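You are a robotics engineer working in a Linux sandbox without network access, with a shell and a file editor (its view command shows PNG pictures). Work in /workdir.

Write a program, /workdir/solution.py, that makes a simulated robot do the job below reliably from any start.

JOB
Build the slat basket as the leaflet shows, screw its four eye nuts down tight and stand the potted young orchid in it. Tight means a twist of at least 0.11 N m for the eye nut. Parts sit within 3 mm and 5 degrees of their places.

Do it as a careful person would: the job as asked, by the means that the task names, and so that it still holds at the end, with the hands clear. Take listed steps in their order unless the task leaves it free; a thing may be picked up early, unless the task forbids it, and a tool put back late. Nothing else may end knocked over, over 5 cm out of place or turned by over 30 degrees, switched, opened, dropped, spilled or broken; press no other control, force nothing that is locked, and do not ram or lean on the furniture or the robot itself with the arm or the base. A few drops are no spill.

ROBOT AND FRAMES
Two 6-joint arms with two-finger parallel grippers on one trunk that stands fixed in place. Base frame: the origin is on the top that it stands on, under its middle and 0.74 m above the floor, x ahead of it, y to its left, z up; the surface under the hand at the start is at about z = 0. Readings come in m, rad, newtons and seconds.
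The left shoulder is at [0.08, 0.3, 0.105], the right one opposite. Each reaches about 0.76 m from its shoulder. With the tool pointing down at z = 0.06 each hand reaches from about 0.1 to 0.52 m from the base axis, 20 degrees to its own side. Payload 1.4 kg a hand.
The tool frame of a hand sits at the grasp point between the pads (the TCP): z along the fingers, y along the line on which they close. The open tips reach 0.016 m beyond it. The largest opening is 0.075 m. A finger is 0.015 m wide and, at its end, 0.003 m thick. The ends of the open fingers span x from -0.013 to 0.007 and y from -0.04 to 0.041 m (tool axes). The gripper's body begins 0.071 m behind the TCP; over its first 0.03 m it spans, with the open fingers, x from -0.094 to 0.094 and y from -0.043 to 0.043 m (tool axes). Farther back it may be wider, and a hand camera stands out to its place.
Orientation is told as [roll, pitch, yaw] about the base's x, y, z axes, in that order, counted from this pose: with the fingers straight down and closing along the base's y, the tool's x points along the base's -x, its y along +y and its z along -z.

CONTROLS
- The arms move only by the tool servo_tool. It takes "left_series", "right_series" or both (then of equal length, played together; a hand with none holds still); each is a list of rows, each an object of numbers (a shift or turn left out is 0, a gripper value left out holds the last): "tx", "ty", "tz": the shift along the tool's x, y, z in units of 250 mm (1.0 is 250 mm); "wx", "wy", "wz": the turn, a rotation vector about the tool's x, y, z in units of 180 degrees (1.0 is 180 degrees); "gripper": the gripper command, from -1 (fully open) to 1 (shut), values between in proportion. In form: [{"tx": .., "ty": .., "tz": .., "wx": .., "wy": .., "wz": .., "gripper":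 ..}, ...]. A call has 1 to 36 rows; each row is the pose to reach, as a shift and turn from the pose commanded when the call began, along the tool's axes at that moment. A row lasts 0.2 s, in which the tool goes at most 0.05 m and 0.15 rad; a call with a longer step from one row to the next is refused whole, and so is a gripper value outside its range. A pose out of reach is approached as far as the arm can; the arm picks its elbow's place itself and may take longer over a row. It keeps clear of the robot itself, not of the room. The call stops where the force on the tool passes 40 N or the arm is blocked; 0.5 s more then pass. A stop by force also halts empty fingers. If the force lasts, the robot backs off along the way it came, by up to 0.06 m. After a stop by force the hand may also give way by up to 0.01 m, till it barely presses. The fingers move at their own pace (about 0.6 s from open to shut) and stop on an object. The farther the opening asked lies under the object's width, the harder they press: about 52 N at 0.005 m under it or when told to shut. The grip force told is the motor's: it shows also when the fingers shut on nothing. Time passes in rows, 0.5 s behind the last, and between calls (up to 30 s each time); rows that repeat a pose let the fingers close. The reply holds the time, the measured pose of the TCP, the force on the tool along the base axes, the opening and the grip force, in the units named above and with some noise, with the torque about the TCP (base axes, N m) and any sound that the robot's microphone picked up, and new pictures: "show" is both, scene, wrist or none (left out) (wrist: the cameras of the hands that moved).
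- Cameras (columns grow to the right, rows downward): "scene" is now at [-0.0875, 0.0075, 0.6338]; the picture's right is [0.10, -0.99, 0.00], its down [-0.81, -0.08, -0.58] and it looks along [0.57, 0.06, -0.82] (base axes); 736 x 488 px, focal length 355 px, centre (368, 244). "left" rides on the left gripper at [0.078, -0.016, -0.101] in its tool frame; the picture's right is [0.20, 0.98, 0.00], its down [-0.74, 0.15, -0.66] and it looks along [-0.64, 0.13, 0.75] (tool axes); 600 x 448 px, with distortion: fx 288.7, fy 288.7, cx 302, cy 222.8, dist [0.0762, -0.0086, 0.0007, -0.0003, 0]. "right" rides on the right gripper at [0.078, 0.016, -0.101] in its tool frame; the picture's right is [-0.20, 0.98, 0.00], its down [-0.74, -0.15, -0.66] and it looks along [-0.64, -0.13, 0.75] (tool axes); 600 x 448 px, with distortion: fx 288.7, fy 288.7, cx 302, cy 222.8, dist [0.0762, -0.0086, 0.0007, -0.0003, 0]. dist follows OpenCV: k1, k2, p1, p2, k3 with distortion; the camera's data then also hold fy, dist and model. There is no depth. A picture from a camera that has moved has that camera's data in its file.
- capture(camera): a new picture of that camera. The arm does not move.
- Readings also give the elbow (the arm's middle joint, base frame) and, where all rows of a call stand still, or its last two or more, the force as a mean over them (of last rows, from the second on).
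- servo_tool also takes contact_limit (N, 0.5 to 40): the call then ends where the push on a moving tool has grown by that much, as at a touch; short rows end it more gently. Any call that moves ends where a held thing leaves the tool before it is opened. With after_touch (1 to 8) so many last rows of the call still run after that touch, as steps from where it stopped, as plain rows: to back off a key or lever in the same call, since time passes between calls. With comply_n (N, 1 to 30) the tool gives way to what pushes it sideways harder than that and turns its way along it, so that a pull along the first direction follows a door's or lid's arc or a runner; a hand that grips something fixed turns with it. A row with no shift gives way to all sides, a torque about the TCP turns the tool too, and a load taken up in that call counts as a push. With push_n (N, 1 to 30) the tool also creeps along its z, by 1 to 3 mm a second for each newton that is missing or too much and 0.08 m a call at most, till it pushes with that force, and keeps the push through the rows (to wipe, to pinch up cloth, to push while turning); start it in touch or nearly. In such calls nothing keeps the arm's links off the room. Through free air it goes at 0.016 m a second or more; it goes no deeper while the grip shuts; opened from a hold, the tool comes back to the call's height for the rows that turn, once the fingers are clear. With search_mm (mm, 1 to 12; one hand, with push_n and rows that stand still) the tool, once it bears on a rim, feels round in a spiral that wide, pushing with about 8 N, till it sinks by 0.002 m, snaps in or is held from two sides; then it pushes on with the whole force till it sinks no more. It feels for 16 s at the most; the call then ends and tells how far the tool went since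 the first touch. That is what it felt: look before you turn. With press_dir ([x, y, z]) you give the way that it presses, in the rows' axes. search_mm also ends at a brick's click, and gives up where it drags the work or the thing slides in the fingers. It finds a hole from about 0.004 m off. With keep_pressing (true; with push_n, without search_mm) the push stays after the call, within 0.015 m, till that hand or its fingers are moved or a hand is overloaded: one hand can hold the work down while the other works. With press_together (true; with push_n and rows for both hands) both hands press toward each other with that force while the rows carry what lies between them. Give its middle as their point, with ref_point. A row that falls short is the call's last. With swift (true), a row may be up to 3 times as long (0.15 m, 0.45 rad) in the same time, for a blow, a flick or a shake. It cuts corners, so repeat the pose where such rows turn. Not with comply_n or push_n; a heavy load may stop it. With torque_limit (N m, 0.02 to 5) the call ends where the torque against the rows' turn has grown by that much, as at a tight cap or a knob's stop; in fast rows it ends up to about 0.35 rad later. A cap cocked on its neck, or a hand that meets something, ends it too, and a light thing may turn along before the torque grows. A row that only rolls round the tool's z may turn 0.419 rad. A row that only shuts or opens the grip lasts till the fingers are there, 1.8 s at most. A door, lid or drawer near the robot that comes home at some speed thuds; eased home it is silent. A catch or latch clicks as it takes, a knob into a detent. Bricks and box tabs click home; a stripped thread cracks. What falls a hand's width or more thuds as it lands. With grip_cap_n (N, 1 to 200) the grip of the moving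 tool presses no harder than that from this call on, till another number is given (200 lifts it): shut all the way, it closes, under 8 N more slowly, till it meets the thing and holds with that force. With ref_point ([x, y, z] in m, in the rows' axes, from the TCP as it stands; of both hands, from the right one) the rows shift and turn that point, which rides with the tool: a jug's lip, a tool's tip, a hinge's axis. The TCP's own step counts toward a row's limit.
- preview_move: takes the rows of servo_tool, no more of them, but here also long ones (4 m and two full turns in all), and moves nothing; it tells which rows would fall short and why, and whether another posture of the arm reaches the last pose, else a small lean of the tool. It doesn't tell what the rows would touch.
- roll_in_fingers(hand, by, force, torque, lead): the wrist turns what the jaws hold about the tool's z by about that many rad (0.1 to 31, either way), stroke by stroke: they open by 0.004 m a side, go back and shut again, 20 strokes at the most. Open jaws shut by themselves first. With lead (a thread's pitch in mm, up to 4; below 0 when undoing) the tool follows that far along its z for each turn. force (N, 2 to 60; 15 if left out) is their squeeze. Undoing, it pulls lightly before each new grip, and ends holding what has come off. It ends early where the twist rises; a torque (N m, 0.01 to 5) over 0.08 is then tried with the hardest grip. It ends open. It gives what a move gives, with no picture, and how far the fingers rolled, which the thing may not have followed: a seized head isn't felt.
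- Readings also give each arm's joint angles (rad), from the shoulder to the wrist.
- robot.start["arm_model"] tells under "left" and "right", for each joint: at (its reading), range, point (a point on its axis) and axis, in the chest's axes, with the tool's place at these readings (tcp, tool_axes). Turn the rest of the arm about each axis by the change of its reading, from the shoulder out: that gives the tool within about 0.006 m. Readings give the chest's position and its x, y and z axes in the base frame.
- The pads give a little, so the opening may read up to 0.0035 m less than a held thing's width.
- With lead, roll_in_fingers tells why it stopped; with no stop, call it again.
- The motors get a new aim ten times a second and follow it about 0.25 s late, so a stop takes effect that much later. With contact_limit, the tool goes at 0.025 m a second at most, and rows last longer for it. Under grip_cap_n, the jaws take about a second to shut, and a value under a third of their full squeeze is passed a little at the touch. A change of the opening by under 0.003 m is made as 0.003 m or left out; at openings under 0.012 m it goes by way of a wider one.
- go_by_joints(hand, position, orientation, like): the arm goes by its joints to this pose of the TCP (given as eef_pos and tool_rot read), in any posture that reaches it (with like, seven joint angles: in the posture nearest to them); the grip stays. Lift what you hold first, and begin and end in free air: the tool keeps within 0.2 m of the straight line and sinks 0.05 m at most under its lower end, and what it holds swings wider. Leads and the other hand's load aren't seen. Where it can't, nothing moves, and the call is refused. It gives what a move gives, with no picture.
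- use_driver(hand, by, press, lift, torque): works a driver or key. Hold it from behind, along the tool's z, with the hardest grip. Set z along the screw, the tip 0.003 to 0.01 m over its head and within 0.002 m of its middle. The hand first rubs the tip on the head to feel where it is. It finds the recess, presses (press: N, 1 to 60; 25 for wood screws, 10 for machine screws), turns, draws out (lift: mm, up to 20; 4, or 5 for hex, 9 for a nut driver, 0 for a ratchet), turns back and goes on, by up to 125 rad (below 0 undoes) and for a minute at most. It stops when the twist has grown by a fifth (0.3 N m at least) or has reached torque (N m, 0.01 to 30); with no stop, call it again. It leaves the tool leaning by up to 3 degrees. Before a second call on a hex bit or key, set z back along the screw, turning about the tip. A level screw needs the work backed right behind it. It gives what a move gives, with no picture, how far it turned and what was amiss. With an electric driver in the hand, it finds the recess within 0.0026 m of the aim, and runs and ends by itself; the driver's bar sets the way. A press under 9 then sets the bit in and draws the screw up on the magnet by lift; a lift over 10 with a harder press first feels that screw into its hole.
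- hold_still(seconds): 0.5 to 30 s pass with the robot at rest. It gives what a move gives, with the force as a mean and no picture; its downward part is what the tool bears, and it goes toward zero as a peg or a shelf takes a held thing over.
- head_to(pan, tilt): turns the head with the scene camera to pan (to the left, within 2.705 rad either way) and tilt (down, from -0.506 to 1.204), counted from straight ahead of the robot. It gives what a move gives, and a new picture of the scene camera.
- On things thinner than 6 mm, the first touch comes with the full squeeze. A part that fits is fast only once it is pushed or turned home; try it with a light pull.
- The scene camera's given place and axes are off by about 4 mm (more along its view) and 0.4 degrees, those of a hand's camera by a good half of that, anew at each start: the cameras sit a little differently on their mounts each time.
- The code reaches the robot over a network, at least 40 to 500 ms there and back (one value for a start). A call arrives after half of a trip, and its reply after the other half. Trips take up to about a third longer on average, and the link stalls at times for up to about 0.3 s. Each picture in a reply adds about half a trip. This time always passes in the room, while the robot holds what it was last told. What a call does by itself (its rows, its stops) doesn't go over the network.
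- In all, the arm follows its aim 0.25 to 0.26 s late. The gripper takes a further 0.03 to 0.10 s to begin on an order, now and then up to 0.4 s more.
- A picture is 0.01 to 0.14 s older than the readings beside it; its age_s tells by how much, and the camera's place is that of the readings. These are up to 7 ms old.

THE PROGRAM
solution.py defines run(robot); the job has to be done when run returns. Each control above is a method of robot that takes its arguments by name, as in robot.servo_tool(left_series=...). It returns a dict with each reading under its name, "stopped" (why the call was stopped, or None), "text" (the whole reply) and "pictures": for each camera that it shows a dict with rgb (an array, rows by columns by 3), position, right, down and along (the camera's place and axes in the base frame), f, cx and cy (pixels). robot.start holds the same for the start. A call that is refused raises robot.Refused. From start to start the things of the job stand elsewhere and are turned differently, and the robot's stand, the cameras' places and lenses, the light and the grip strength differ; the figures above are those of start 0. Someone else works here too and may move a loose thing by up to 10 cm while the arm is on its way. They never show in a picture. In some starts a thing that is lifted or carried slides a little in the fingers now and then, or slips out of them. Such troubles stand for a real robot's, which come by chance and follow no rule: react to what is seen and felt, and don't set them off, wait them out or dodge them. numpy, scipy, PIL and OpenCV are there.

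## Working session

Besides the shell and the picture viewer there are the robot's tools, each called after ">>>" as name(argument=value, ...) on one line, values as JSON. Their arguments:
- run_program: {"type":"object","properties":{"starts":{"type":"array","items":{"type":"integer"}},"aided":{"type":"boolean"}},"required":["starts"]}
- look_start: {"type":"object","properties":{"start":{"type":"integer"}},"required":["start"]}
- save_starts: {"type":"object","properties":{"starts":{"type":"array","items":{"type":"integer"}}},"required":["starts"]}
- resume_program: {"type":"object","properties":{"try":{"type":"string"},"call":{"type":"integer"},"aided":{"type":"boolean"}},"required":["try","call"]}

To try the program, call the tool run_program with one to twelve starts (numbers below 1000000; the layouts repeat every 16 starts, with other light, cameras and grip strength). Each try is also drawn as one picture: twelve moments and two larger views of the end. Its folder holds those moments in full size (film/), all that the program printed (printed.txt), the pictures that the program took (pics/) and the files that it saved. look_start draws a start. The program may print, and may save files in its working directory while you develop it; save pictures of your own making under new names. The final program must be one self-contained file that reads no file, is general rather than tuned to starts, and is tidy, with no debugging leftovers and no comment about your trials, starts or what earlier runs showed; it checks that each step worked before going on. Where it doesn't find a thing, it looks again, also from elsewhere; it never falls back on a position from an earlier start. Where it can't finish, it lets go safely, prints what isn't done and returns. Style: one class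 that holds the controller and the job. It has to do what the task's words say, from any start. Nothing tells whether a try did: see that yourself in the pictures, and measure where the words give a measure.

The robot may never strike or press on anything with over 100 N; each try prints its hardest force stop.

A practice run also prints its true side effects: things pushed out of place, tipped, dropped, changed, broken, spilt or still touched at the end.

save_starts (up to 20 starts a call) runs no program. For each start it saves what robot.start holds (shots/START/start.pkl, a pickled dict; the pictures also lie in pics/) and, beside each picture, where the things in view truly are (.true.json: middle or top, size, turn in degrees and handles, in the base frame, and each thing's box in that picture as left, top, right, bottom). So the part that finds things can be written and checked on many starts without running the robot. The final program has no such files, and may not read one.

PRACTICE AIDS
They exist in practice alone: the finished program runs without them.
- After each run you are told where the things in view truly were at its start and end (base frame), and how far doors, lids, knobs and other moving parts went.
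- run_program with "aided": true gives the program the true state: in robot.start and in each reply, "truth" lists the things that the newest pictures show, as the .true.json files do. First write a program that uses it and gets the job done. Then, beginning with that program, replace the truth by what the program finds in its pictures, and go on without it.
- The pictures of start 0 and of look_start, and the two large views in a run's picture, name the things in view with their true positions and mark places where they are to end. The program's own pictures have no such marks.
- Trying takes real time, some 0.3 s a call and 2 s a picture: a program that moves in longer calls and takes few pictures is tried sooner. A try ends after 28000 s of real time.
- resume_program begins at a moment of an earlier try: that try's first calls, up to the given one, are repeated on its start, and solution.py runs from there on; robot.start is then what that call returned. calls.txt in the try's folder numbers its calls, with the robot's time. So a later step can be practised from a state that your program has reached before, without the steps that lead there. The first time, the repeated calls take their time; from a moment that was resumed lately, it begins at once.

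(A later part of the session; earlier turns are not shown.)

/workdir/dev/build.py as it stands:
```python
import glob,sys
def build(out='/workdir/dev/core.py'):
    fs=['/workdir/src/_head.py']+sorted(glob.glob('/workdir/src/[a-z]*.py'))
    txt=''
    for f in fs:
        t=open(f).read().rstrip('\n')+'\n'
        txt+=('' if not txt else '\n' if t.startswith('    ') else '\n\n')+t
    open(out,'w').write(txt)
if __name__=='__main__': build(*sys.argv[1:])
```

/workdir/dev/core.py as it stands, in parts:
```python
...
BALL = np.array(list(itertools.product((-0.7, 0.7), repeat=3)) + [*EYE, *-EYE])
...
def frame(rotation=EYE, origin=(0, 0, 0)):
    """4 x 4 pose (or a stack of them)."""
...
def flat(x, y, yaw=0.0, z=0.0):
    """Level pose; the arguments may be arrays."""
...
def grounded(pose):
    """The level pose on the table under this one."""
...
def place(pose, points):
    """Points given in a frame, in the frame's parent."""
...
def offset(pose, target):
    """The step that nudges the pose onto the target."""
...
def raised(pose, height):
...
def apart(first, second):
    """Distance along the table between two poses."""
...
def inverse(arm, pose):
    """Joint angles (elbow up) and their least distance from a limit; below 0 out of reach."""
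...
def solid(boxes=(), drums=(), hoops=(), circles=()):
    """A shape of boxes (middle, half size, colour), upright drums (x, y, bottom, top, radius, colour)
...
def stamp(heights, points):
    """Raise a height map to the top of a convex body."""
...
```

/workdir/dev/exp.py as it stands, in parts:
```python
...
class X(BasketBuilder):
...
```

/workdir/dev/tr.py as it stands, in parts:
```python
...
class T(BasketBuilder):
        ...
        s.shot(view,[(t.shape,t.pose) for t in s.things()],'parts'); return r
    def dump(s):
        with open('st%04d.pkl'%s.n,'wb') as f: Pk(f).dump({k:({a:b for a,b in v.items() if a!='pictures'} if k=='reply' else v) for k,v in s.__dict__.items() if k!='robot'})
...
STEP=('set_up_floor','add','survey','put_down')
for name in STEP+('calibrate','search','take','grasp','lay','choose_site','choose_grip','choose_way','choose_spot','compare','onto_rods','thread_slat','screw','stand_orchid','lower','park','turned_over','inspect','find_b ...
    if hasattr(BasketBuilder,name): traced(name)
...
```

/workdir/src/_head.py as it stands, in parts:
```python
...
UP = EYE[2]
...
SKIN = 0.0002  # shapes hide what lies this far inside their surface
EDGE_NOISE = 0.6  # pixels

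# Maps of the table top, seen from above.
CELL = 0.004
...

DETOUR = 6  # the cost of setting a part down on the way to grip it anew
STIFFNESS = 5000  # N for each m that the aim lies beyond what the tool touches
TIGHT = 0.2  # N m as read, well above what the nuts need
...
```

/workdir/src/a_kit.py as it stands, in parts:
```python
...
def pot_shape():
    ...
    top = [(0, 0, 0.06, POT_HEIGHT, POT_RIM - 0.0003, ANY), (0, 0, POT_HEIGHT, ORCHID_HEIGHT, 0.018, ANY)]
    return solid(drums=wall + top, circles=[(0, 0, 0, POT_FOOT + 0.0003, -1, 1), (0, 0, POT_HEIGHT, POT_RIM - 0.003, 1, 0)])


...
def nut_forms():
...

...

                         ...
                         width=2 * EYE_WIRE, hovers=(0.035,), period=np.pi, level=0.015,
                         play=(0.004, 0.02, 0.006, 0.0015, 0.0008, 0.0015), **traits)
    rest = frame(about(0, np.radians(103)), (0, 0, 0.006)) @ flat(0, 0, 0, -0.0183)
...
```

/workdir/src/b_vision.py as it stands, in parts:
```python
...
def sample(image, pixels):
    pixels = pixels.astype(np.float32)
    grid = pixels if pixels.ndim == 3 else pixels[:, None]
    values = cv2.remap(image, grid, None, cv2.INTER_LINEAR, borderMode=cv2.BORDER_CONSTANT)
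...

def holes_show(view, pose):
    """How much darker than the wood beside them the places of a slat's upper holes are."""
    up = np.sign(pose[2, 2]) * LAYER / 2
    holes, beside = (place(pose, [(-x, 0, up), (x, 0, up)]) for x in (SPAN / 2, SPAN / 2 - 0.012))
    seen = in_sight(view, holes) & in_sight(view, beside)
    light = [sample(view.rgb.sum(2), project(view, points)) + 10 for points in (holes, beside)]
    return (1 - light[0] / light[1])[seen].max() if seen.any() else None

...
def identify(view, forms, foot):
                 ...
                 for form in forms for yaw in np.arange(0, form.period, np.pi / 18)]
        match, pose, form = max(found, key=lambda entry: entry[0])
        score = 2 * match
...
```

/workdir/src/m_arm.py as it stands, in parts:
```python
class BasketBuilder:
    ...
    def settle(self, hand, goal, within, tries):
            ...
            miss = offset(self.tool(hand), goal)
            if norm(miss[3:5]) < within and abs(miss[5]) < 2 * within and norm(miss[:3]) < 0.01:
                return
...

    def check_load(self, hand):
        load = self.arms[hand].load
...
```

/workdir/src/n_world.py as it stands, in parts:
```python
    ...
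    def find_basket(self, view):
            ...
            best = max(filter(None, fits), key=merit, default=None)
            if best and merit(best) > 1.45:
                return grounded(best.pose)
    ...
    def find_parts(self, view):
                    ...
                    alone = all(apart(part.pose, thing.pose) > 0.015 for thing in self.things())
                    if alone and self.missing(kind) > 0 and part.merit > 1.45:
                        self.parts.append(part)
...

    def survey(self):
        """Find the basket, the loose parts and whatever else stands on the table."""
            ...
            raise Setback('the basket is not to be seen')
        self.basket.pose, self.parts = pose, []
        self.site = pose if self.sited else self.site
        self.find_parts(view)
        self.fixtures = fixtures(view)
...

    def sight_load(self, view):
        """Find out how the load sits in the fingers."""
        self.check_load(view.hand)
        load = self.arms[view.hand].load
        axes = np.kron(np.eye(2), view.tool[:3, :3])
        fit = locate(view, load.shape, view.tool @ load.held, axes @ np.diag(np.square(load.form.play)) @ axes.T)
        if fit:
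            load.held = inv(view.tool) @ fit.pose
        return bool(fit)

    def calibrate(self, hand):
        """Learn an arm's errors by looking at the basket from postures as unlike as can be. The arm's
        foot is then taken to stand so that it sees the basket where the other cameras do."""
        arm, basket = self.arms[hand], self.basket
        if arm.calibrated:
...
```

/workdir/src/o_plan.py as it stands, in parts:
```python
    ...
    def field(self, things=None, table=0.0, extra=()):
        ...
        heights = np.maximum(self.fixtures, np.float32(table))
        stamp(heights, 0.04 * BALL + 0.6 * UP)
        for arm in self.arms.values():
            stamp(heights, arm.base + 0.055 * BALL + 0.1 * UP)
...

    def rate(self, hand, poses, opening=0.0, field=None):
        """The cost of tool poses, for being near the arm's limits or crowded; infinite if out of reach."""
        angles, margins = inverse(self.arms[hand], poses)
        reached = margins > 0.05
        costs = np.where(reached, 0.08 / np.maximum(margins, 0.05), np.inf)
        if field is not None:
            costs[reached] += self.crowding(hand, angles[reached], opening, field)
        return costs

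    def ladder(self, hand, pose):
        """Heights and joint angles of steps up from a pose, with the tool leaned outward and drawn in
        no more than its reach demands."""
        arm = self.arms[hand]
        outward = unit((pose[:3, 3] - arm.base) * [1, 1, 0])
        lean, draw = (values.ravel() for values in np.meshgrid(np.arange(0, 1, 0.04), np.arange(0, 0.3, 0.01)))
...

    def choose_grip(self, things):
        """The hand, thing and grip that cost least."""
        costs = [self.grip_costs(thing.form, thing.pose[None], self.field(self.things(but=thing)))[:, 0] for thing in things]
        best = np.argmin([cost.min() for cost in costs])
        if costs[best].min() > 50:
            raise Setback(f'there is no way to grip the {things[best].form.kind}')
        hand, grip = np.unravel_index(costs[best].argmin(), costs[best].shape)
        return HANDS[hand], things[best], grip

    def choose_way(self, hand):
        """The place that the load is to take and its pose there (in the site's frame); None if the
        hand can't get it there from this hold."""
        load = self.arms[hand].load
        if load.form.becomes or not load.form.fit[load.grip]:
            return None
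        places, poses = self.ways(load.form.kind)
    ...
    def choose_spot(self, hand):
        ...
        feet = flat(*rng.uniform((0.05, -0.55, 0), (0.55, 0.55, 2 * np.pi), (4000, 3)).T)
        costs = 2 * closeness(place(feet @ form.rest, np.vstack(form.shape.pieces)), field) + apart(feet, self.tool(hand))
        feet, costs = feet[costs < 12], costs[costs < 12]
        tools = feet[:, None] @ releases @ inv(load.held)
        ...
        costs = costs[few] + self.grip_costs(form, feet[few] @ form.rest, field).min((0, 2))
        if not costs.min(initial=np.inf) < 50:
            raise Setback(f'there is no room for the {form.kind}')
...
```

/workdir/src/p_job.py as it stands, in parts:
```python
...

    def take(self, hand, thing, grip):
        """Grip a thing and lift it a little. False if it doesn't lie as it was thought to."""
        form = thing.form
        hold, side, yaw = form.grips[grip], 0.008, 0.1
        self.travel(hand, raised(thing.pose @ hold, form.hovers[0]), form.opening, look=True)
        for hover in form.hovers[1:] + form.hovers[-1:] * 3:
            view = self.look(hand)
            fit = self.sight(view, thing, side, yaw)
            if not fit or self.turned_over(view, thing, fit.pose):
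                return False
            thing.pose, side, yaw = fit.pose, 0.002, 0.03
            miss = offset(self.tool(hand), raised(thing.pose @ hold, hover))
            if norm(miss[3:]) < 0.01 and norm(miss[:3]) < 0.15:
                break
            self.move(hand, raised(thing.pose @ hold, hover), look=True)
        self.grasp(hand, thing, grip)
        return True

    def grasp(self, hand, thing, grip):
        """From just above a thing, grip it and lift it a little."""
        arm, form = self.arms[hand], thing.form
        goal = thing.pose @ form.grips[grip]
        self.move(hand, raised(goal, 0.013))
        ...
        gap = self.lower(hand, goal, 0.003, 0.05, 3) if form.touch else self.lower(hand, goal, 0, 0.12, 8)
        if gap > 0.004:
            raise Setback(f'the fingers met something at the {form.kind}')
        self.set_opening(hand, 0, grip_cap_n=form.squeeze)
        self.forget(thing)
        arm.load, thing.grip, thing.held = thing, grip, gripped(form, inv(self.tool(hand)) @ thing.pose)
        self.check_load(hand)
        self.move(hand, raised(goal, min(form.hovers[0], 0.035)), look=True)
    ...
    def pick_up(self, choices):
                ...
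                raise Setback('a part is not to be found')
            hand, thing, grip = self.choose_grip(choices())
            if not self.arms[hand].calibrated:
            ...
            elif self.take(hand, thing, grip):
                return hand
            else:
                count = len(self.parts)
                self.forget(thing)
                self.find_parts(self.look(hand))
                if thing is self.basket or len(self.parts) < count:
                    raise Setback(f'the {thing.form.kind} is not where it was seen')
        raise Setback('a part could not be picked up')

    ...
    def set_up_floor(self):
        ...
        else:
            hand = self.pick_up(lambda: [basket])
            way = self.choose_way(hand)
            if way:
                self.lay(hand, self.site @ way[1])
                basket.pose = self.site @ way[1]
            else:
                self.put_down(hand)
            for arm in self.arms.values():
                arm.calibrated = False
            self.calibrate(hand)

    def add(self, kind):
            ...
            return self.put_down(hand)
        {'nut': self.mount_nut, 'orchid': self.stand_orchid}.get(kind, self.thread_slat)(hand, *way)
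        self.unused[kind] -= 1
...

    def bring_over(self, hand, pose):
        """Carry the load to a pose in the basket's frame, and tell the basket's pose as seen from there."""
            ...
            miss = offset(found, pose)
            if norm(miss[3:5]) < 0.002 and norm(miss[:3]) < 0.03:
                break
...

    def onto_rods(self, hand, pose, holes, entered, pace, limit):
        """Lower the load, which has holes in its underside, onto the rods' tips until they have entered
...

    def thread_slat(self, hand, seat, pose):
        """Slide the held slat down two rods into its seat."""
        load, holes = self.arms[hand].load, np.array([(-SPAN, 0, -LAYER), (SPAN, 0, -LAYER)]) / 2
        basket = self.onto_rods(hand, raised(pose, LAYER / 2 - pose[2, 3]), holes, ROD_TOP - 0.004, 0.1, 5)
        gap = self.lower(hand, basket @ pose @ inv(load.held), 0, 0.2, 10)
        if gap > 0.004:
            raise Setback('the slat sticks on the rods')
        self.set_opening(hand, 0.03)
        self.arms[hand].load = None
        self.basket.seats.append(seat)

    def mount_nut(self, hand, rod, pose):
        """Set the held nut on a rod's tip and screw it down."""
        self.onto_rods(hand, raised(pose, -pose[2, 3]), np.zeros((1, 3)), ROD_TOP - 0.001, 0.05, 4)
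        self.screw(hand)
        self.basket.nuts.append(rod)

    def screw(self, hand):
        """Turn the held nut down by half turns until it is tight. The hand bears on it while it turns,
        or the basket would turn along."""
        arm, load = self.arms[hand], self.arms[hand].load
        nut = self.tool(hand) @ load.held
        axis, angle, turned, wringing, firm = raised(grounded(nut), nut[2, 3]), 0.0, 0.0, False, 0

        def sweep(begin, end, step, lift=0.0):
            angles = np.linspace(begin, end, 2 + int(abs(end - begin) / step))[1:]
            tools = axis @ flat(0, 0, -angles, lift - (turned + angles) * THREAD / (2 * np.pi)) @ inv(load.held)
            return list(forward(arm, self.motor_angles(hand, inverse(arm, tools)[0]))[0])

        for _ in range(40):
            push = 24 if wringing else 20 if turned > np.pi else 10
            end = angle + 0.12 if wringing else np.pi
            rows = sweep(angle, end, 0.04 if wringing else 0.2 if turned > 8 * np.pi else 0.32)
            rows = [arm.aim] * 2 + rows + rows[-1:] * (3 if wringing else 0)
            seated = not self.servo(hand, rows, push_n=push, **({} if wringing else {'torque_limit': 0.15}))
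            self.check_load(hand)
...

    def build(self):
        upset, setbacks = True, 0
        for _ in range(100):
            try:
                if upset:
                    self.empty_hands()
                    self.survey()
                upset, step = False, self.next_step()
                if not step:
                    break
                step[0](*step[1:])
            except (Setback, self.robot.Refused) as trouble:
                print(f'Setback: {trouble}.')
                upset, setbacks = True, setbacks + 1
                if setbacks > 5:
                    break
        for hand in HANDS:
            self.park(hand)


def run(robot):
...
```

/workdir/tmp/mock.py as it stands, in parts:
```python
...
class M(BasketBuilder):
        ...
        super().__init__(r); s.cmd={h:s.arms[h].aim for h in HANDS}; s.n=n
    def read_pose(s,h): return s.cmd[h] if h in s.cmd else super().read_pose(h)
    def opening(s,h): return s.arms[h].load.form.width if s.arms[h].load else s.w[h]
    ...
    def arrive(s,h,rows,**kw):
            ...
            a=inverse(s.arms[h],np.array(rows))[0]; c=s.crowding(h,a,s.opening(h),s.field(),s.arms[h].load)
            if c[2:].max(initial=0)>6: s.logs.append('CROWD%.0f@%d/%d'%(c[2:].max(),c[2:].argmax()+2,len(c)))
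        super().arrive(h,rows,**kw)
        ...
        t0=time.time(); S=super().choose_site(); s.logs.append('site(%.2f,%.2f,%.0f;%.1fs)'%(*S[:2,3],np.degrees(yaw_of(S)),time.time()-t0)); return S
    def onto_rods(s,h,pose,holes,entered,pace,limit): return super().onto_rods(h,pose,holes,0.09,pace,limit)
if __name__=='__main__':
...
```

View /workdir/tmp/o.png

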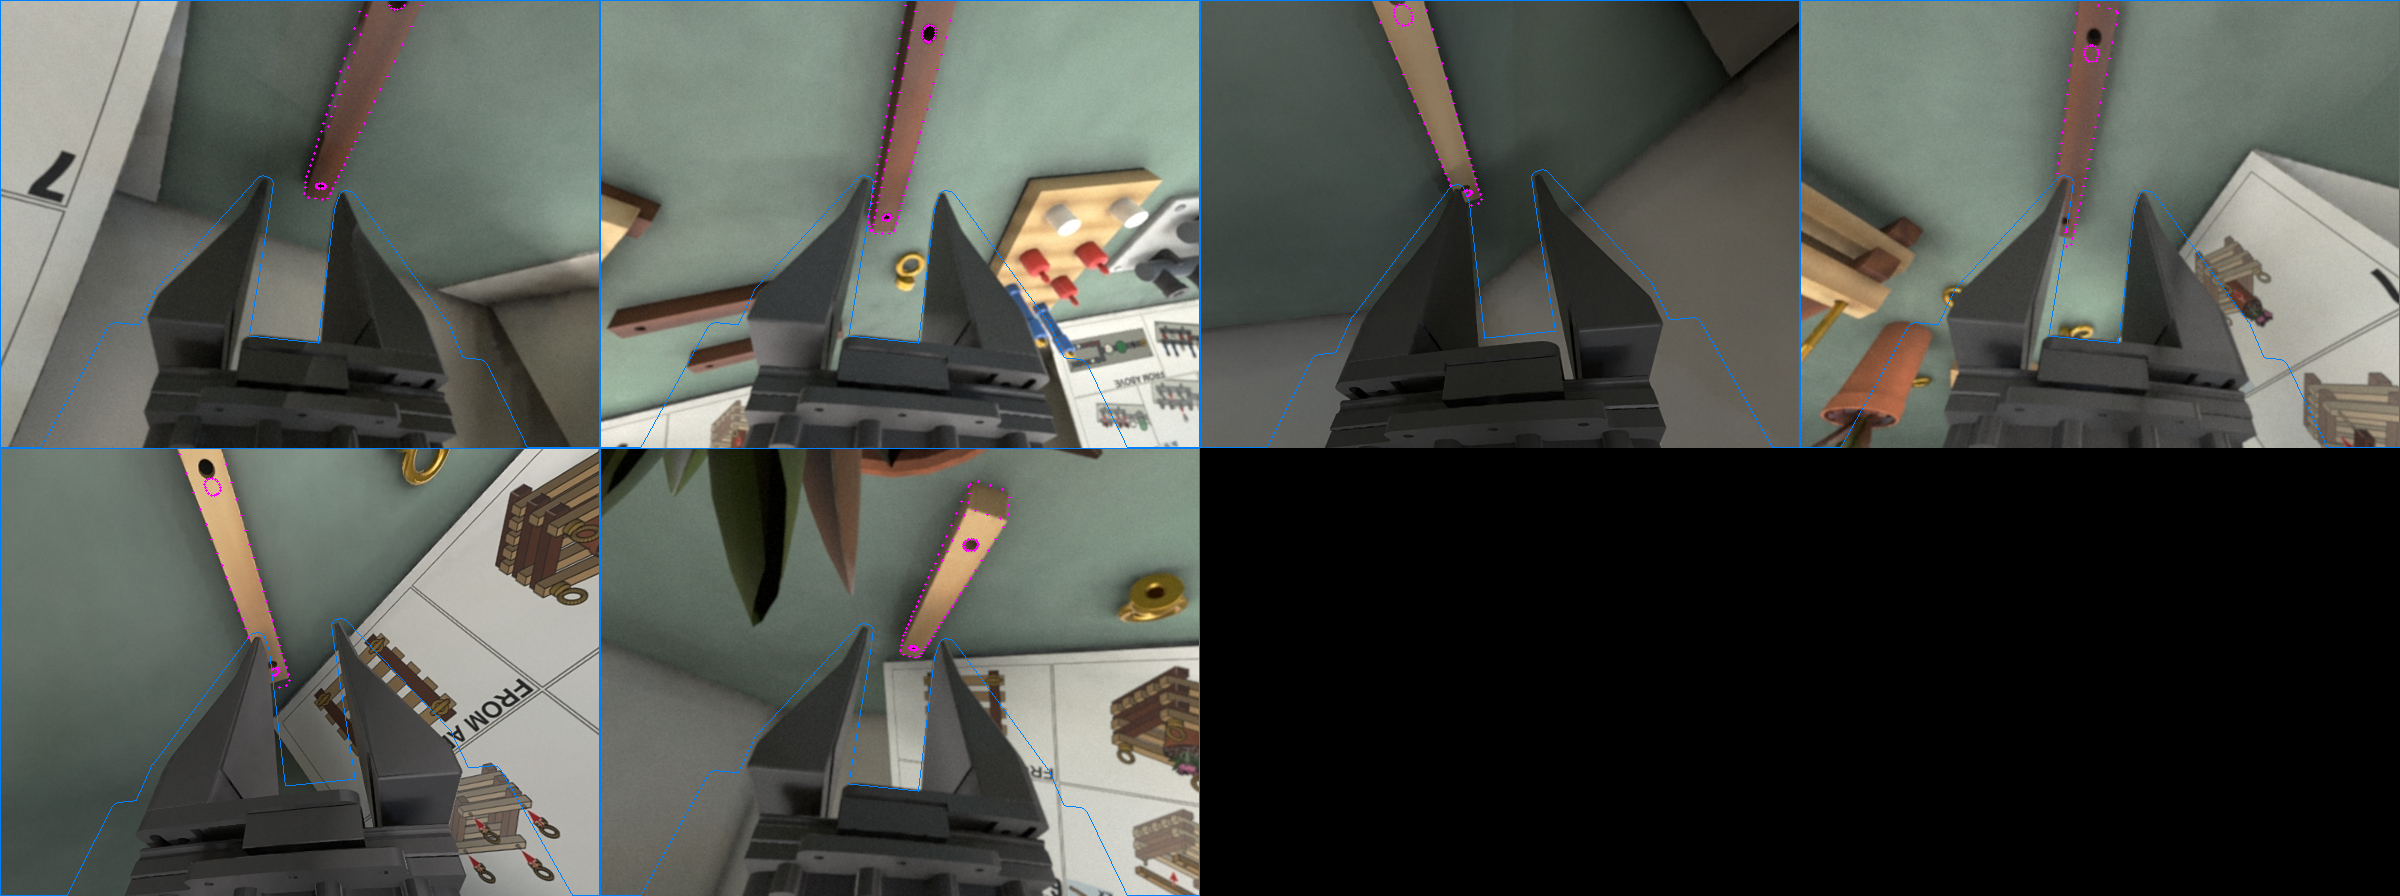

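```bash
cd /workdir && cat > dev/ed.py <<'E'
def sub(p,a,b):
    s=open('/workdir/'+p).read(); assert s.count(a)==1,(p,s.count(a),a); open('/workdir/'+p,'w').write(s.replace(a,b))
def fn(p,name,new):
    """Replace a function or method (up to the next def/section at the same or lower depth)."""
    import re
    s=open('/workdir/'+p).read(); m=re.search(r'^( *)def %s\('%name,s,re.M); assert m,name
    e=re.search(r'^ {0,%d}(def |# ---|class |[A-Z_]+ = )'%len(m.group(1)),s[m.end():],re.M); j=m.end()+e.start() if e else len(s)
    old=s[m.start():j]; tail=old[len(old.rstrip('\n')):]
    open('/workdir/'+p,'w').write(s[:m.start()]+(new.strip('\n')+tail if new.strip() else '')+s[j:])
E
python3 - <<'E'
import sys; sys.path.insert(0,'/workdir/dev')
from ed import *
fn('src/b_vision.py','locate','''
def locate(view, shape, guess, covariance, others=()):
    """The best fit of the shape near the guess, or None if the picture doesn't show it there."""
    def worth(fit):
        return merit(fit) - 0.002 * fit.surprise

    def fits_from(starts):
        return list(filter(None, (refine(view, shape, start, guess, covariance, others) for start in starts)))

    fits = fits_from([guess, *rough_poses(view, shape, guess, covariance, others, np.random.default_rng(0))])
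    best = max(fits, key=worth, default=None)
    if best and best.edges < 0.9 and len(shape.boxes) == 1:  # little but its holes holds a slat lengthwise
        fits += fits_from(best.pose @ flat(np.array([-9, -6, -3, 3, 6, 9]) / 1000, 0))
    return max((fit for fit in fits if fit.edges > 0.5 and fit.colour > 0.5 and fit.surprise < 60), key=worth, default=None)
''')
fn('src/b_vision.py','holes_show','''
def holes_show(view, pose):
    """How much darker than the wood the darkest spot near the ends of a slat's upper face is; None if hidden."""
    ends = [place(pose, np.outer(side * np.linspace(0.036, 0.062, 27), EYE[0])) + LAYER / 2 * UP for side in (-1, 1)]
    light = [sample(view.rgb.sum(2), project(view, end)) + 10 for end in ends if in_sight(view, end).mean() > 0.8]
    return max((1 - np.percentile(line[line > 10], 5) / np.median(line) for line in light), default=None)
''')
sub('src/a_kit.py',"""    return solid(drums=wall + top, circles=[(0, 0, 0, POT_FOOT + 0.0003, -1, 1), (0, 0, POT_HEIGHT, POT_RIM - 0.003, 1, 0)])
""","""    pot = solid(drums=wall + top, circles=[(0, 0, 0, POT_FOOT + 0.0003, -1, 1), (0, 0, POT_HEIGHT, POT_RIM - 0.003, 1, 0)])
    pot.pieces[-1] = pot.pieces[-1] * [1.9, 1.9, 1.04]  # room for its leaves and flowers
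    return pot
""")
sub('src/a_kit.py',"play=(0.004, 0.02, 0.006, 0.0015, 0.0008, 0.0015)","play=(0.003, 0.005, 0.006, 0.0015, 0.0012, 0.0015)")
sub('src/_head.py',"DETOUR = 6  #","BLOCKED = 28  # a cost from which on something is hit\nDETOUR = 6  #")
fn('src/n_world.py','sight_load','''
    def sight_load(self, view):
        """Find out how the load sits in the fingers."""
        self.check_load(view.hand)
        load = self.arms[view.hand].load
        axes = np.kron(np.eye(2), view.tool[:3, :3])
        doubt = axes @ np.diag(np.square(load.form.play)) @ axes.T
        for start, widen in ((load.taken, 1), (load.held, 1 if load.form.kind == 'nut' else 16)):
            fit = locate(view, load.shape, view.tool @ start, widen * doubt)
            if fit:
                load.held = inv(view.tool) @ fit.pose
                return True
        return False
''')
sub('src/n_world.py',"""        self.basket.pose, self.parts = pose, []
        self.site = pose if self.sited else self.site
""","""        self.basket.pose, self.site = pose, pose if self.sited else self.site
        self.parts = [part for part in self.parts if self.may_be_there(view, part)]
""")
sub('src/n_world.py',"""    def survey(self):""","""    def may_be_there(self, view, part):
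        \"\"\"Whether a known part is hidden from this view, or seen in its place.\"\"\"
        others = [(other.shape, other.pose) for other in self.things(but=part)]
        if in_sight(view, place(part.pose, np.vstack(part.shape.pieces)), others).mean() < 0.7:
            return True
        found = identify(view, [part.form], grounded(part.pose @ inv(part.form.rest)))
        return bool(found) and found.merit > FOUND and apart(found.pose, part.pose) < 0.02

    def survey(self):""")
sub('src/n_world.py',"part.merit > 1.45:","part.merit > FOUND:")
sub('src/n_world.py',"merit(best) > 1.45:","merit(best) > FOUND:")
sub('src/_head.py',"EDGE_NOISE = 0.6  # pixels\n","EDGE_NOISE = 0.6  # pixels\nFOUND = 1.45  # the least merit, out of 2, of a thing that is found anew\n")
sub('src/b_vision.py',"match, pose, form = max(found, key=lambda entry: entry[0])","match, pose, form = max(found, key=lambda entry: entry[0] + 0.03 * bool(entry[2].becomes))")
fn('src/o_plan.py','rate','''
    def rate(self, hand, poses, opening=0.0, field=None):
        """The cost of tool poses: for being near the arm's limits or near a pose that has failed, for
        folding the arm tightly, and for being crowded. It is infinite out of reach."""
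        arm = self.arms[hand]
        angles, margins = inverse(arm, poses)
        reached = margins > 0.05
        costs = np.where(reached, 0.08 / np.maximum(margins, 0.05) + 15 * np.maximum(angles[..., 2] - 2.35, 0), np.inf)
        for failed in arm.shunned:
            costs += 4 * (norm((poses - failed) * [1, 1, 1, 6], axis=(-2, -1)) < 0.45)
        if field is not None:
            costs[reached] += self.crowding(hand, angles[reached], opening, field)
        return costs
''')
fn('src/o_plan.py','choose_grip','''
    def choose_grip(self, things):
        """The hand, thing and grip that cost least. If all are hemmed in, a neighbour of theirs is chosen."""
        neighbours = [part for part in self.parts if 0 < min(apart(part.pose, thing.pose) for thing in things) < 0.16]
        for group in (things, neighbours):
            costs = np.array([self.best_grip(thing) for thing in group]).reshape(-1, 3)
            if costs[:, 0].min(initial=np.inf) < BLOCKED:
                best = costs[:, 0].argmin()
                return HANDS[int(costs[best, 1])], group[best], int(costs[best, 2])
        raise Setback(f'there is no way to grip the {things[0].form.kind}')

    def best_grip(self, thing):
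        costs = self.grip_costs(thing.form, thing.pose[None], self.field(self.things(but=thing)))[:, 0]
        return costs.min(), *np.unravel_index(costs.argmin(), costs.shape)
''')
sub('src/o_plan.py',"""field) + apart(feet, self.tool(hand))
""","""field)
        costs += np.where(apart(feet, load.pose) < 0.12, 3, apart(feet, self.tool(hand)))
""")
sub('src/o_plan.py',"if not costs.min(initial=np.inf) < 50:","if not costs.min(initial=np.inf) < BLOCKED + DETOUR:")
fn('src/p_job.py','take','''
    def take(self, hand, thing, grip):
        """Grip a thing and lift it a little. False if it doesn't lie as it was thought to."""
        form = thing.form
        hold, side, yaw = form.grips[grip], 0.009, 0.1
        self.travel(hand, raised(thing.pose @ hold, form.hovers[0]), form.opening, look=True)
        for hover in form.hovers[1:] + form.hovers[-1:] * 3:
            view, expected = self.look(hand), thing.pose
            fit = self.sight(view, thing, side, yaw)
            if not fit:
                self.find_again(view, thing)
                return False
            thing.pose, side, yaw = fit.pose, 0.002, 0.03
            if self.turned_over(view, thing) or apart(fit.pose, expected) > 0.03:
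                return False
            miss = offset(self.tool(hand), raised(thing.pose @ hold, hover))
            if norm(miss[3:]) < 0.01 and norm(miss[:3]) < 0.15:
                break
            self.move(hand, raised(thing.pose @ hold, hover), look=True)
        self.grasp(hand, thing, grip)
        return True
''')
fn('src/p_job.py','turned_over','''
    def turned_over(self, view, thing):
        """Whether a slat's holes show that it lies on another face than was thought; it is then noted so."""
        darkness = holes_show(view, thing.pose) if 'slat' in thing.form.kind else None
        if darkness is None or (darkness < 0.2) == bool(thing.form.becomes):
            return False
        foot = grounded(thing.pose @ inv(thing.form.rest))
        thing.form = FORMS[thing.form.kind][int(darkness < 0.2)]
        thing.pose = foot @ thing.form.rest
        return True

    def find_again(self, view, thing):
        """Look for a part, which isn't where it was expected, in the rest of the hand's view."""
        count = len(self.parts)
        self.forget(thing)
        if thing is not self.basket:
            self.hide_robot(view)
            self.find_parts(view)
        if thing is self.basket or len(self.parts) < count:
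            raise Setback(f'the {thing.form.kind} is not where it was seen')
''')
sub('src/p_job.py',"""                return hand
            else:
                count = len(self.parts)
                self.forget(thing)
                self.find_parts(self.look(hand))
                if thing is self.basket or len(self.parts) < count:
                    raise Setback(f'the {thing.form.kind} is not where it was seen')
""","""                return hand
""")
sub('src/p_job.py',"""        if gap > 0.004:
            raise Setback(f'the fingers met""","""        if gap > 0.004:
            arm.shunned.append(goal)
            raise Setback(f'the fingers met""")
sub('src/p_job.py',"""        arm.load, thing.grip, thing.held = thing, grip, gripped(form, inv(self.tool(hand)) @ thing.pose)
""","""        arm.load, thing.grip = thing, grip
        thing.held = thing.taken = gripped(form, inv(self.tool(hand)) @ thing.pose)
""")
sub('src/p_job.py',"""            hand = self.pick_up(lambda: [basket])
            way = self.choose_way(hand)
            if way:
                self.lay(hand, self.site @ way[1])
                basket.pose = self.site @ way[1]
            else:
                self.put_down(hand)
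            for arm in self.arms.values():
                arm.calibrated = False
            self.calibrate(hand)
""","""            hand = self.pick_up(lambda: [basket])
            way = self.choose_way(hand, 'floor')
            if not way:
                return self.put_down(hand)
            self.lay(hand, self.site @ way[1])
            basket.pose = self.site @ way[1]
            for arm in self.arms.values():
                arm.calibrated = False
            self.calibrate(hand)
""")
sub('src/p_job.py',"way = self.choose_way(hand)\n","way = self.choose_way(hand, kind)\n")
sub('src/o_plan.py',"def choose_way(self, hand):","def choose_way(self, hand, kind):")
sub('src/o_plan.py',"""None if the
        hand can't get it there from this hold.\"\"\"""","""None if it
        isn't of this kind, or if the hand can't get it there from this hold.\"\"\"""")
sub('src/o_plan.py',"if load.form.becomes or not load.form.fit[load.grip]:","if load.form.kind != kind or load.form.becomes or not load.form.fit[load.grip]:")
fn('src/p_job.py','onto_rods','''
    def onto_rods(self, hand, pose, holes, entered, tries):
        """Lower the load, which has holes in its underside, onto the rods' tips until they have entered
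        to under a height. Its pose (in the basket's frame) has these holes on the table. Tells the
        basket's pose, or None if they don't enter."""
        arm = self.arms[hand]
        basket = self.bring_over(hand, raised(pose, ROD_TOP + 0.007))

        def over(height):
            return basket @ raised(pose, height) @ inv(arm.load.held)

        for _ in range(tries):
            self.settle(hand, over(ROD_TOP + 0.003), 0.0005, 3)
            self.press(hand, over(ROD_TOP - 0.009))
            basket, found = self.compare(hand)
            misses = place(found, holes) - place(pose, holes)
            if misses[:, 2].max() < entered and norm(misses[:, :2], axis=1).max() < 0.0025:
                return basket
            self.glide(hand, raised(self.tool(hand), ROD_TOP + 0.005 - misses[:, 2].min()), 0.2)
        return None
''')
fn('src/p_job.py','thread_slat','''
    def thread_slat(self, hand, seat, pose):
        """Slide the held slat down two rods into its seat."""
        load, holes = self.arms[hand].load, np.array([(-SPAN, 0, -LAYER), (SPAN, 0, -LAYER)]) / 2
        basket = self.onto_rods(hand, raised(pose, LAYER / 2 - pose[2, 3]), holes, ROD_TOP - 0.004, 8)
        if basket is None:
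            raise Setback('the slat does not go onto the rods')
        gap = self.lower(hand, basket @ pose @ inv(load.held), 0, 0.2, 10)
        if gap > 0.004:
            raise Setback('the slat sticks on the rods')
        self.let_go(hand, 0.03)
        self.basket.seats.append(seat)
''')
fn('src/p_job.py','mount_nut','''
    def mount_nut(self, hand, rod, pose):
        """Set the held nut on a rod's tip and screw it down."""
        pose = grounded(pose)
        for _ in range(3):
            self.gauge(hand, flat(-0.018 * np.sign(pose[0, 3]), 0, 0, STACK_TOP) @ pose)
            if self.onto_rods(hand, pose, np.zeros((1, 3)), ROD_TOP - 0.001, 3) is not None:
                self.screw(hand)
                self.basket.nuts.append(rod)
                return
        raise Setback('the nut does not go onto its rod')

    def gauge(self, hand, pose):
        """Stand the held nut on a top slat. A picture tells only on which ray it lies; its height there tells where."""
        arm, nut = self.arms[hand], self.arms[hand].load
        basket = self.bring_over(hand, raised(pose, 0.014), 0.004)
        self.press(hand, basket @ raised(pose, -0.008) @ inv(nut.held))
        basket, found = self.compare(hand)
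        eye = place(found @ inv(nut.held), arm.mount[:3, 3])
        ray = found[:3, 3] - eye
        if abs(found[2, 3] - STACK_TOP) < 0.007:
            nut.held = nut.taken = nut.held @ inv(found) @ frame(found[:3, :3], eye + ray * (STACK_TOP - eye[2]) / ray[2])
        self.glide(hand, raised(self.tool(hand), 0.014), 0.2)
''')
sub('src/p_job.py',"def bring_over(self, hand, pose):","def bring_over(self, hand, pose, within=0.002):")
sub('src/p_job.py',"if norm(miss[3:5]) < 0.002 and","if norm(miss[3:5]) < within and")
sub('src/m_arm.py',"""    def check_load(self, hand):""","""    def press(self, hand, goal):
        \"\"\"Go down to a pose, or bear lightly on what is met before it, and take a picture.\"\"\"
        gap = self.lower(hand, goal, 0, 0.07, 5)
        self.servo(hand, [raised(self.arms[hand].aim, -0.0012 * (gap > 0.002))], look=True)

    def check_load(self, hand):""")
fn('src/p_job.py','build','''
    def build(self):
        upset, idle = True, 0
        while idle < PATIENCE:
            state = self.sited, dict(self.unused)
            try:
                if upset:
                    self.empty_hands()
                    self.survey()
                upset, step = False, self.next_step()
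                if not step:
                    break
                step[0](*step[1:])
            except (Setback, self.robot.Refused) as trouble:
                print(f'Setback: {trouble}.')
                upset = True
            idle = idle + 1 if state == (self.sited, self.unused) else 0
        for hand in HANDS:
            self.park(hand)
''')
sub('src/_head.py',"STIFFNESS =","PATIENCE = 8  # so many steps in a row may bring the job no further\nSTIFFNESS =")
sub('dev/tr.py',"'turned_over',","'gauge',")
sub('dev/tr.py',"""    def dump(s):""","""    def turned_over(s,view,thing):
        if 'slat' in thing.form.kind: s.p('holes',holes_show(view,thing.pose))
        return super().turned_over(view,thing)
    def dump(s):""")
E
python3 dev/build.py; cat > tmp/holes.py <<'E'
import sys; sys.path.insert(0,'/workdir/dev')
from tr import *
import re
for run in ('028_start17','028_start19'):
  txt=open('/workdir/runs/%s/out.txt'%run).read(); out=[]
  for n in [int(m) for m in re.findall(r'^ *(\d+) +[\d.]+ +sight (?:dark|pale)',txt,re.M)][:20]:
    s,v=view_at(run,n); th=min([p for p in s.parts if 'slat' in p.form.kind],key=lambda p:norm(p.pose[:3,3]-v.tool[:3,3]))
    f=s.sight(v,th,0.009,0.1)
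    if f:
        side=f.pose@flat(0.025,0); H=holes_show(v,f.pose); 
        mid=[place(f.pose,np.outer(np.linspace(0.01,0.036,27),EYE[0])*sg)+LAYER/2*UP for sg in(-1,1)]; l=[sample(v.rgb.sum(2),project(v,e))+10 for e in mid if in_sight(v,e).mean()>0.8]
        out.append('%d:%s e%.2f h%s/%s'%(n,th.form.kind[0],f.edges,H and round(H,2),round(max([1-np.percentile(x,5)/np.median(x) for x in l],default=0),2)))
  print(' | '.join(out))
E
python3 tmp/holes.py
```

```text
22:d e0.85 h0.71/0.06 | 23:d e0.81 h0.76/0.08 | 40:d e0.79 h0.86/0.03 | 41:d e0.79 h0.87/0.04 | 53:p e0.97 h0.68/0.04 | 72:p e1.00 h0.57/0.18 | 73:p e1.00 h0.68/0.15 | 92:d e0.96 h0.8/0.04 | 93:d e0.86 h0.78/0.04 | 108:d e0.90 h0.82/0.02 | 109:d e0.59 h0.74/0.03 | 123:p e0.54 h0.37/0.56 | 125:p e0.95 h0.86/0.08 | 126:p e0.97 h0.85/0.07 | 138:p e0.93 h0.69/0.19 | 139:p e0.88 h0.7/0.04 | 152:p e0.97 h0.72/0.11 | 153:p e0.97 h0.71/0.14
9:d e0.82 h0.88/0.06 | 10:d e0.89 h0.9/0.08 | 42:d e0.95 h0.74/0.08 | 59:d e0.87 h0.84/0.03 | 60:d e0.88 h0.84/0.04 | 72:p e0.97 h0.65/0.06 | 81:p e1.00 h0.69/0.03 | 93:p e0.94 h0.87/0.07 | 106:d e0.88 h0.88/0.06 | 115:d e0.93 h0.75/0.1 | 126:d e0.85 h0.86/0.08 | 127:d e0.82 h0.88/0.06 | 141:p e0.86 h0.87/0.07 | 152:p e0.95 h0.83/0.11
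```

```bash
cd /workdir && python3 - <<'E'
import sys; sys.path.insert(0,'/workdir/dev')
from ed import *
sub('src/p_job.py',"(darkness < 0.2) == bool","(darkness < 0.35) == bool")
sub('src/p_job.py',"int(darkness < 0.2)","int(darkness < 0.35)")
sub('src/b_vision.py',"""    pixels = pixels.astype(np.float32)
""","""    if not pixels.size:
        return np.zeros(pixels.shape[:-1] + image.shape[2:], image.dtype)
    pixels = pixels.astype(np.float32)
""")
sub('src/p_job.py',"except (Setback, self.robot.Refused) as","except (Setback, self.robot.Refused, ValueError, cv2.error) as")
sub('tmp/mock.py',"def onto_rods(s,h,pose,holes,entered,pace,limit): return super().onto_rods(h,pose,holes,0.09,pace,limit)","def onto_rods(s,h,pose,holes,entered,tries): return super().onto_rods(h,pose,holes,0.09,tries)\n    def turned_over(s,v,t): return False")
sub('tmp/mock.py',"if h in s.cmd else","if h in s.cmd else")
E
python3 dev/build.py; cat > solution.py <<'E'
import sys; sys.path.insert(0, '/workdir/dev')
from tr import go
def run(robot): go(robot, 1900)
E
cd tmp; rm -f surv*.pkl; (python3 mock.py 20 > m1.txt 2>&1 & python3 mock.py 21 > m2.txt 2>&1; wait); cut -c1-700 m1.txt m2.txt
```

```text
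20 cpu 29 sim 920 calls 404 pics 100 site(0.22,0.00,90;4.7s) L:p0.4 v(0.38,-0.08) L:f0.4 L:d0.4 L:d0.5 L:p0.4 L:p0.5 L:d1.6 L:d0.6 R:p0.6 R:p2.0 R:n~7.4 CROWD35@13/25 v(0.32,0.12) L:n0.9 L:n~7.6 v(0.38,0.47) L:n0.8 L:n~13.4* v(0.28,0.32) L:n~6.4 v(0.35,0.19) L:n1.2 R:n~15.8* v(0.37,0.06) L:n~6.7 v(0.39,-0.12) R:n1.1 R:o0.5
21 cpu 28 sim 913 calls 404 pics 100 site(0.23,0.00,75;4.1s) R:f0.7 L:d0.5 L:d0.6 L:p0.5 L:p0.9 L:d0.9 L:d1.9 L:p1.5 R:p7.1* v(0.47,-0.07) R:p0.4 L:n~6.7 v(0.35,0.23) L:n0.6 L:n~7.4 v(0.42,0.39) L:n1.0 R:n~12.5* v(0.40,-0.30) R:n~6.4 v(0.33,-0.20) R:n0.6 R:n~12.3* v(0.37,-0.07) L:n~6.7 v(0.30,0.10) R:n2.5 R:o0.5
```

```bash
cd /workdir/tmp && python3 - <<'E'
import sys; sys.path.insert(0,'/workdir/dev')
from ed import *
sub('tmp/mock.py',"s.logs.append('CROWD%.0f@%d/%d'%(c[2:].max(),c[2:].argmax()+2,len(c)))","s.logs.append('CROWD%.0f@%d/%d'%(c[2:].max(),c[2:].argmax()+2,len(c))); s.verbose and print(h,[(tuple((r[:3,3]*1000).round().astype(int).tolist()),int(k)) for r,k in zip(rows,c)],[(p.form.kind,(p.pose[:2,3]*1000).round()) for p in s.things()])")
E
python3 - <<'E'
from mock import *
M.verbose=True
s=M(20); s.build()
E
```

```text
right [((267, -3, 129), 0), ((267, -3, 160), 0), ((267, -3, 187), 0), ((267, -3, 215), 0), ((267, -3, 239), 0), ((267, -3, 263), 0), ((262, 3, 276), 0), ((251, 14, 273), 0), ((239, 26, 270), 0), ((227, 39, 268), 0), ((214, 53, 266), 0), ((201, 68, 264), 0), ((188, 82, 263), 1), ((174, 97, 263), 35), ((160, 111, 264), 35), ((145, 125, 266), 5), ((136, 134, 260), 1), ((136, 134, 233), 1), ((136, 134, 202), 1), ((136, 134, 171), 1), ((136, 134, 140), 1), ((136, 134, 110), 1), ((136, 134, 79), 1), ((136, 134, 48), 1), ((136, 134, 48), 1)] [('floor', array([215.,   0.])), ('orchid', array([ 327., -228.])), ('nut', array([250.,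 449.])), ('nut', array([235., 123.])), ('nut', array([200., 203.])), ('nut', array([163., 143.]))]
```

```bash
cd /workdir && cat >> tmp/prev.py <<'E'
print('++++')
k=norm(hand[...,:2],axis=2).argmin(1); q=hand[np.arange(len(hand)),k]; dc=norm(q[:,:2],axis=1)
for name,m in(('ok',ok),('bad',bad&(sh<0.06)&(a[:,2]<2.35))):
    print(name,sorted((int(z*1000),int(x*1000),int(y*1000)) for (x,y,z) in q[m&(dc<(0.035 if name=='ok' else 0.1))]))
E
python3 tmp/prev.py | sed -n '/++++/,$p'
```

```text
++++
ok [(53, 29, 1), (65, 17, -30), (84, -6, -27), (96, -1, -25), (111, 15, 20), (113, 30, 3), (120, 12, 14), (132, 25, 20), (133, 29, 0), (138, 1, 20), (154, 21, -7), (156, -4, 34), (162, 22, 13), (173, 14, 16), (175, 30, 10), (180, 8, 23), (183, 19, -6), (186, 26, 16), (187, -6, -19), (190, 11, 18), (190, 17, -13), (192, 27, -15), (194, 0, -29), (194, 21, -15), (194, 22, 0), (194, 26, -11), (195, 3, -20), (203, 8, 13), (208, 30, 3), (209, 29, 2), (222, 24, 18), (223, 15, -16), (224, 27, -17), (226, 25, -6), (226, 25, 7), (228, 2, -21), (231, 28, -9), (232, -7, 24), (235, 2, -26), (242, 15, 22), (243, -2, 15), (243, 22, -21), (247, 11, -13), (253, 5, -33), (256, 4, 9), (262, 10, 29), (262, 24, -2), (268, 23, 7), (271, 1, 28), (274, 32, 1), (285, 21, 3)]
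bad [(57, 19, 10), (58, 64, 60), (60, 7, 31), (79, 14, -6), (90, 15, -20), (91, 28, 12), (92, 21, -19), (93, 18, -26), (96, 30, -94), (98, 55, -43), (101, -11, 29), (104, 54, -11), (107, -3, 8), (108, 11, 17), (115, 23, 17), (115, 53, -13), (119, 27, -2), (121, -16, 16), (121, 14, -14), (126, -2, -29), (131, 64, -62), (133, -2, 21), (142, 13, -16), (142, 39, 20), (156, -6, 7), (160, -19, 8), (170, 33, 27), (178, -22, 74), (183, -25, 17), (187, 16, -15), (189, 29, -7), (211, 11, -18)]
```

```bash
cd /workdir && python3 - <<'E'
import sys; sys.path.insert(0,'/workdir/dev')
from ed import *
sub('src/o_plan.py',"""        stamp(heights, 0.04 * BALL + 0.6 * UP)
""","""        for x, top in ((0, 0.12), (-0.03, 0.22), (-0.06, 0.6)):  # the head's column leans back
            stamp(heights, 0.04 * BALL + (x, 0, top))
""")
E
python3 dev/build.py
```

```text
(no output)
```

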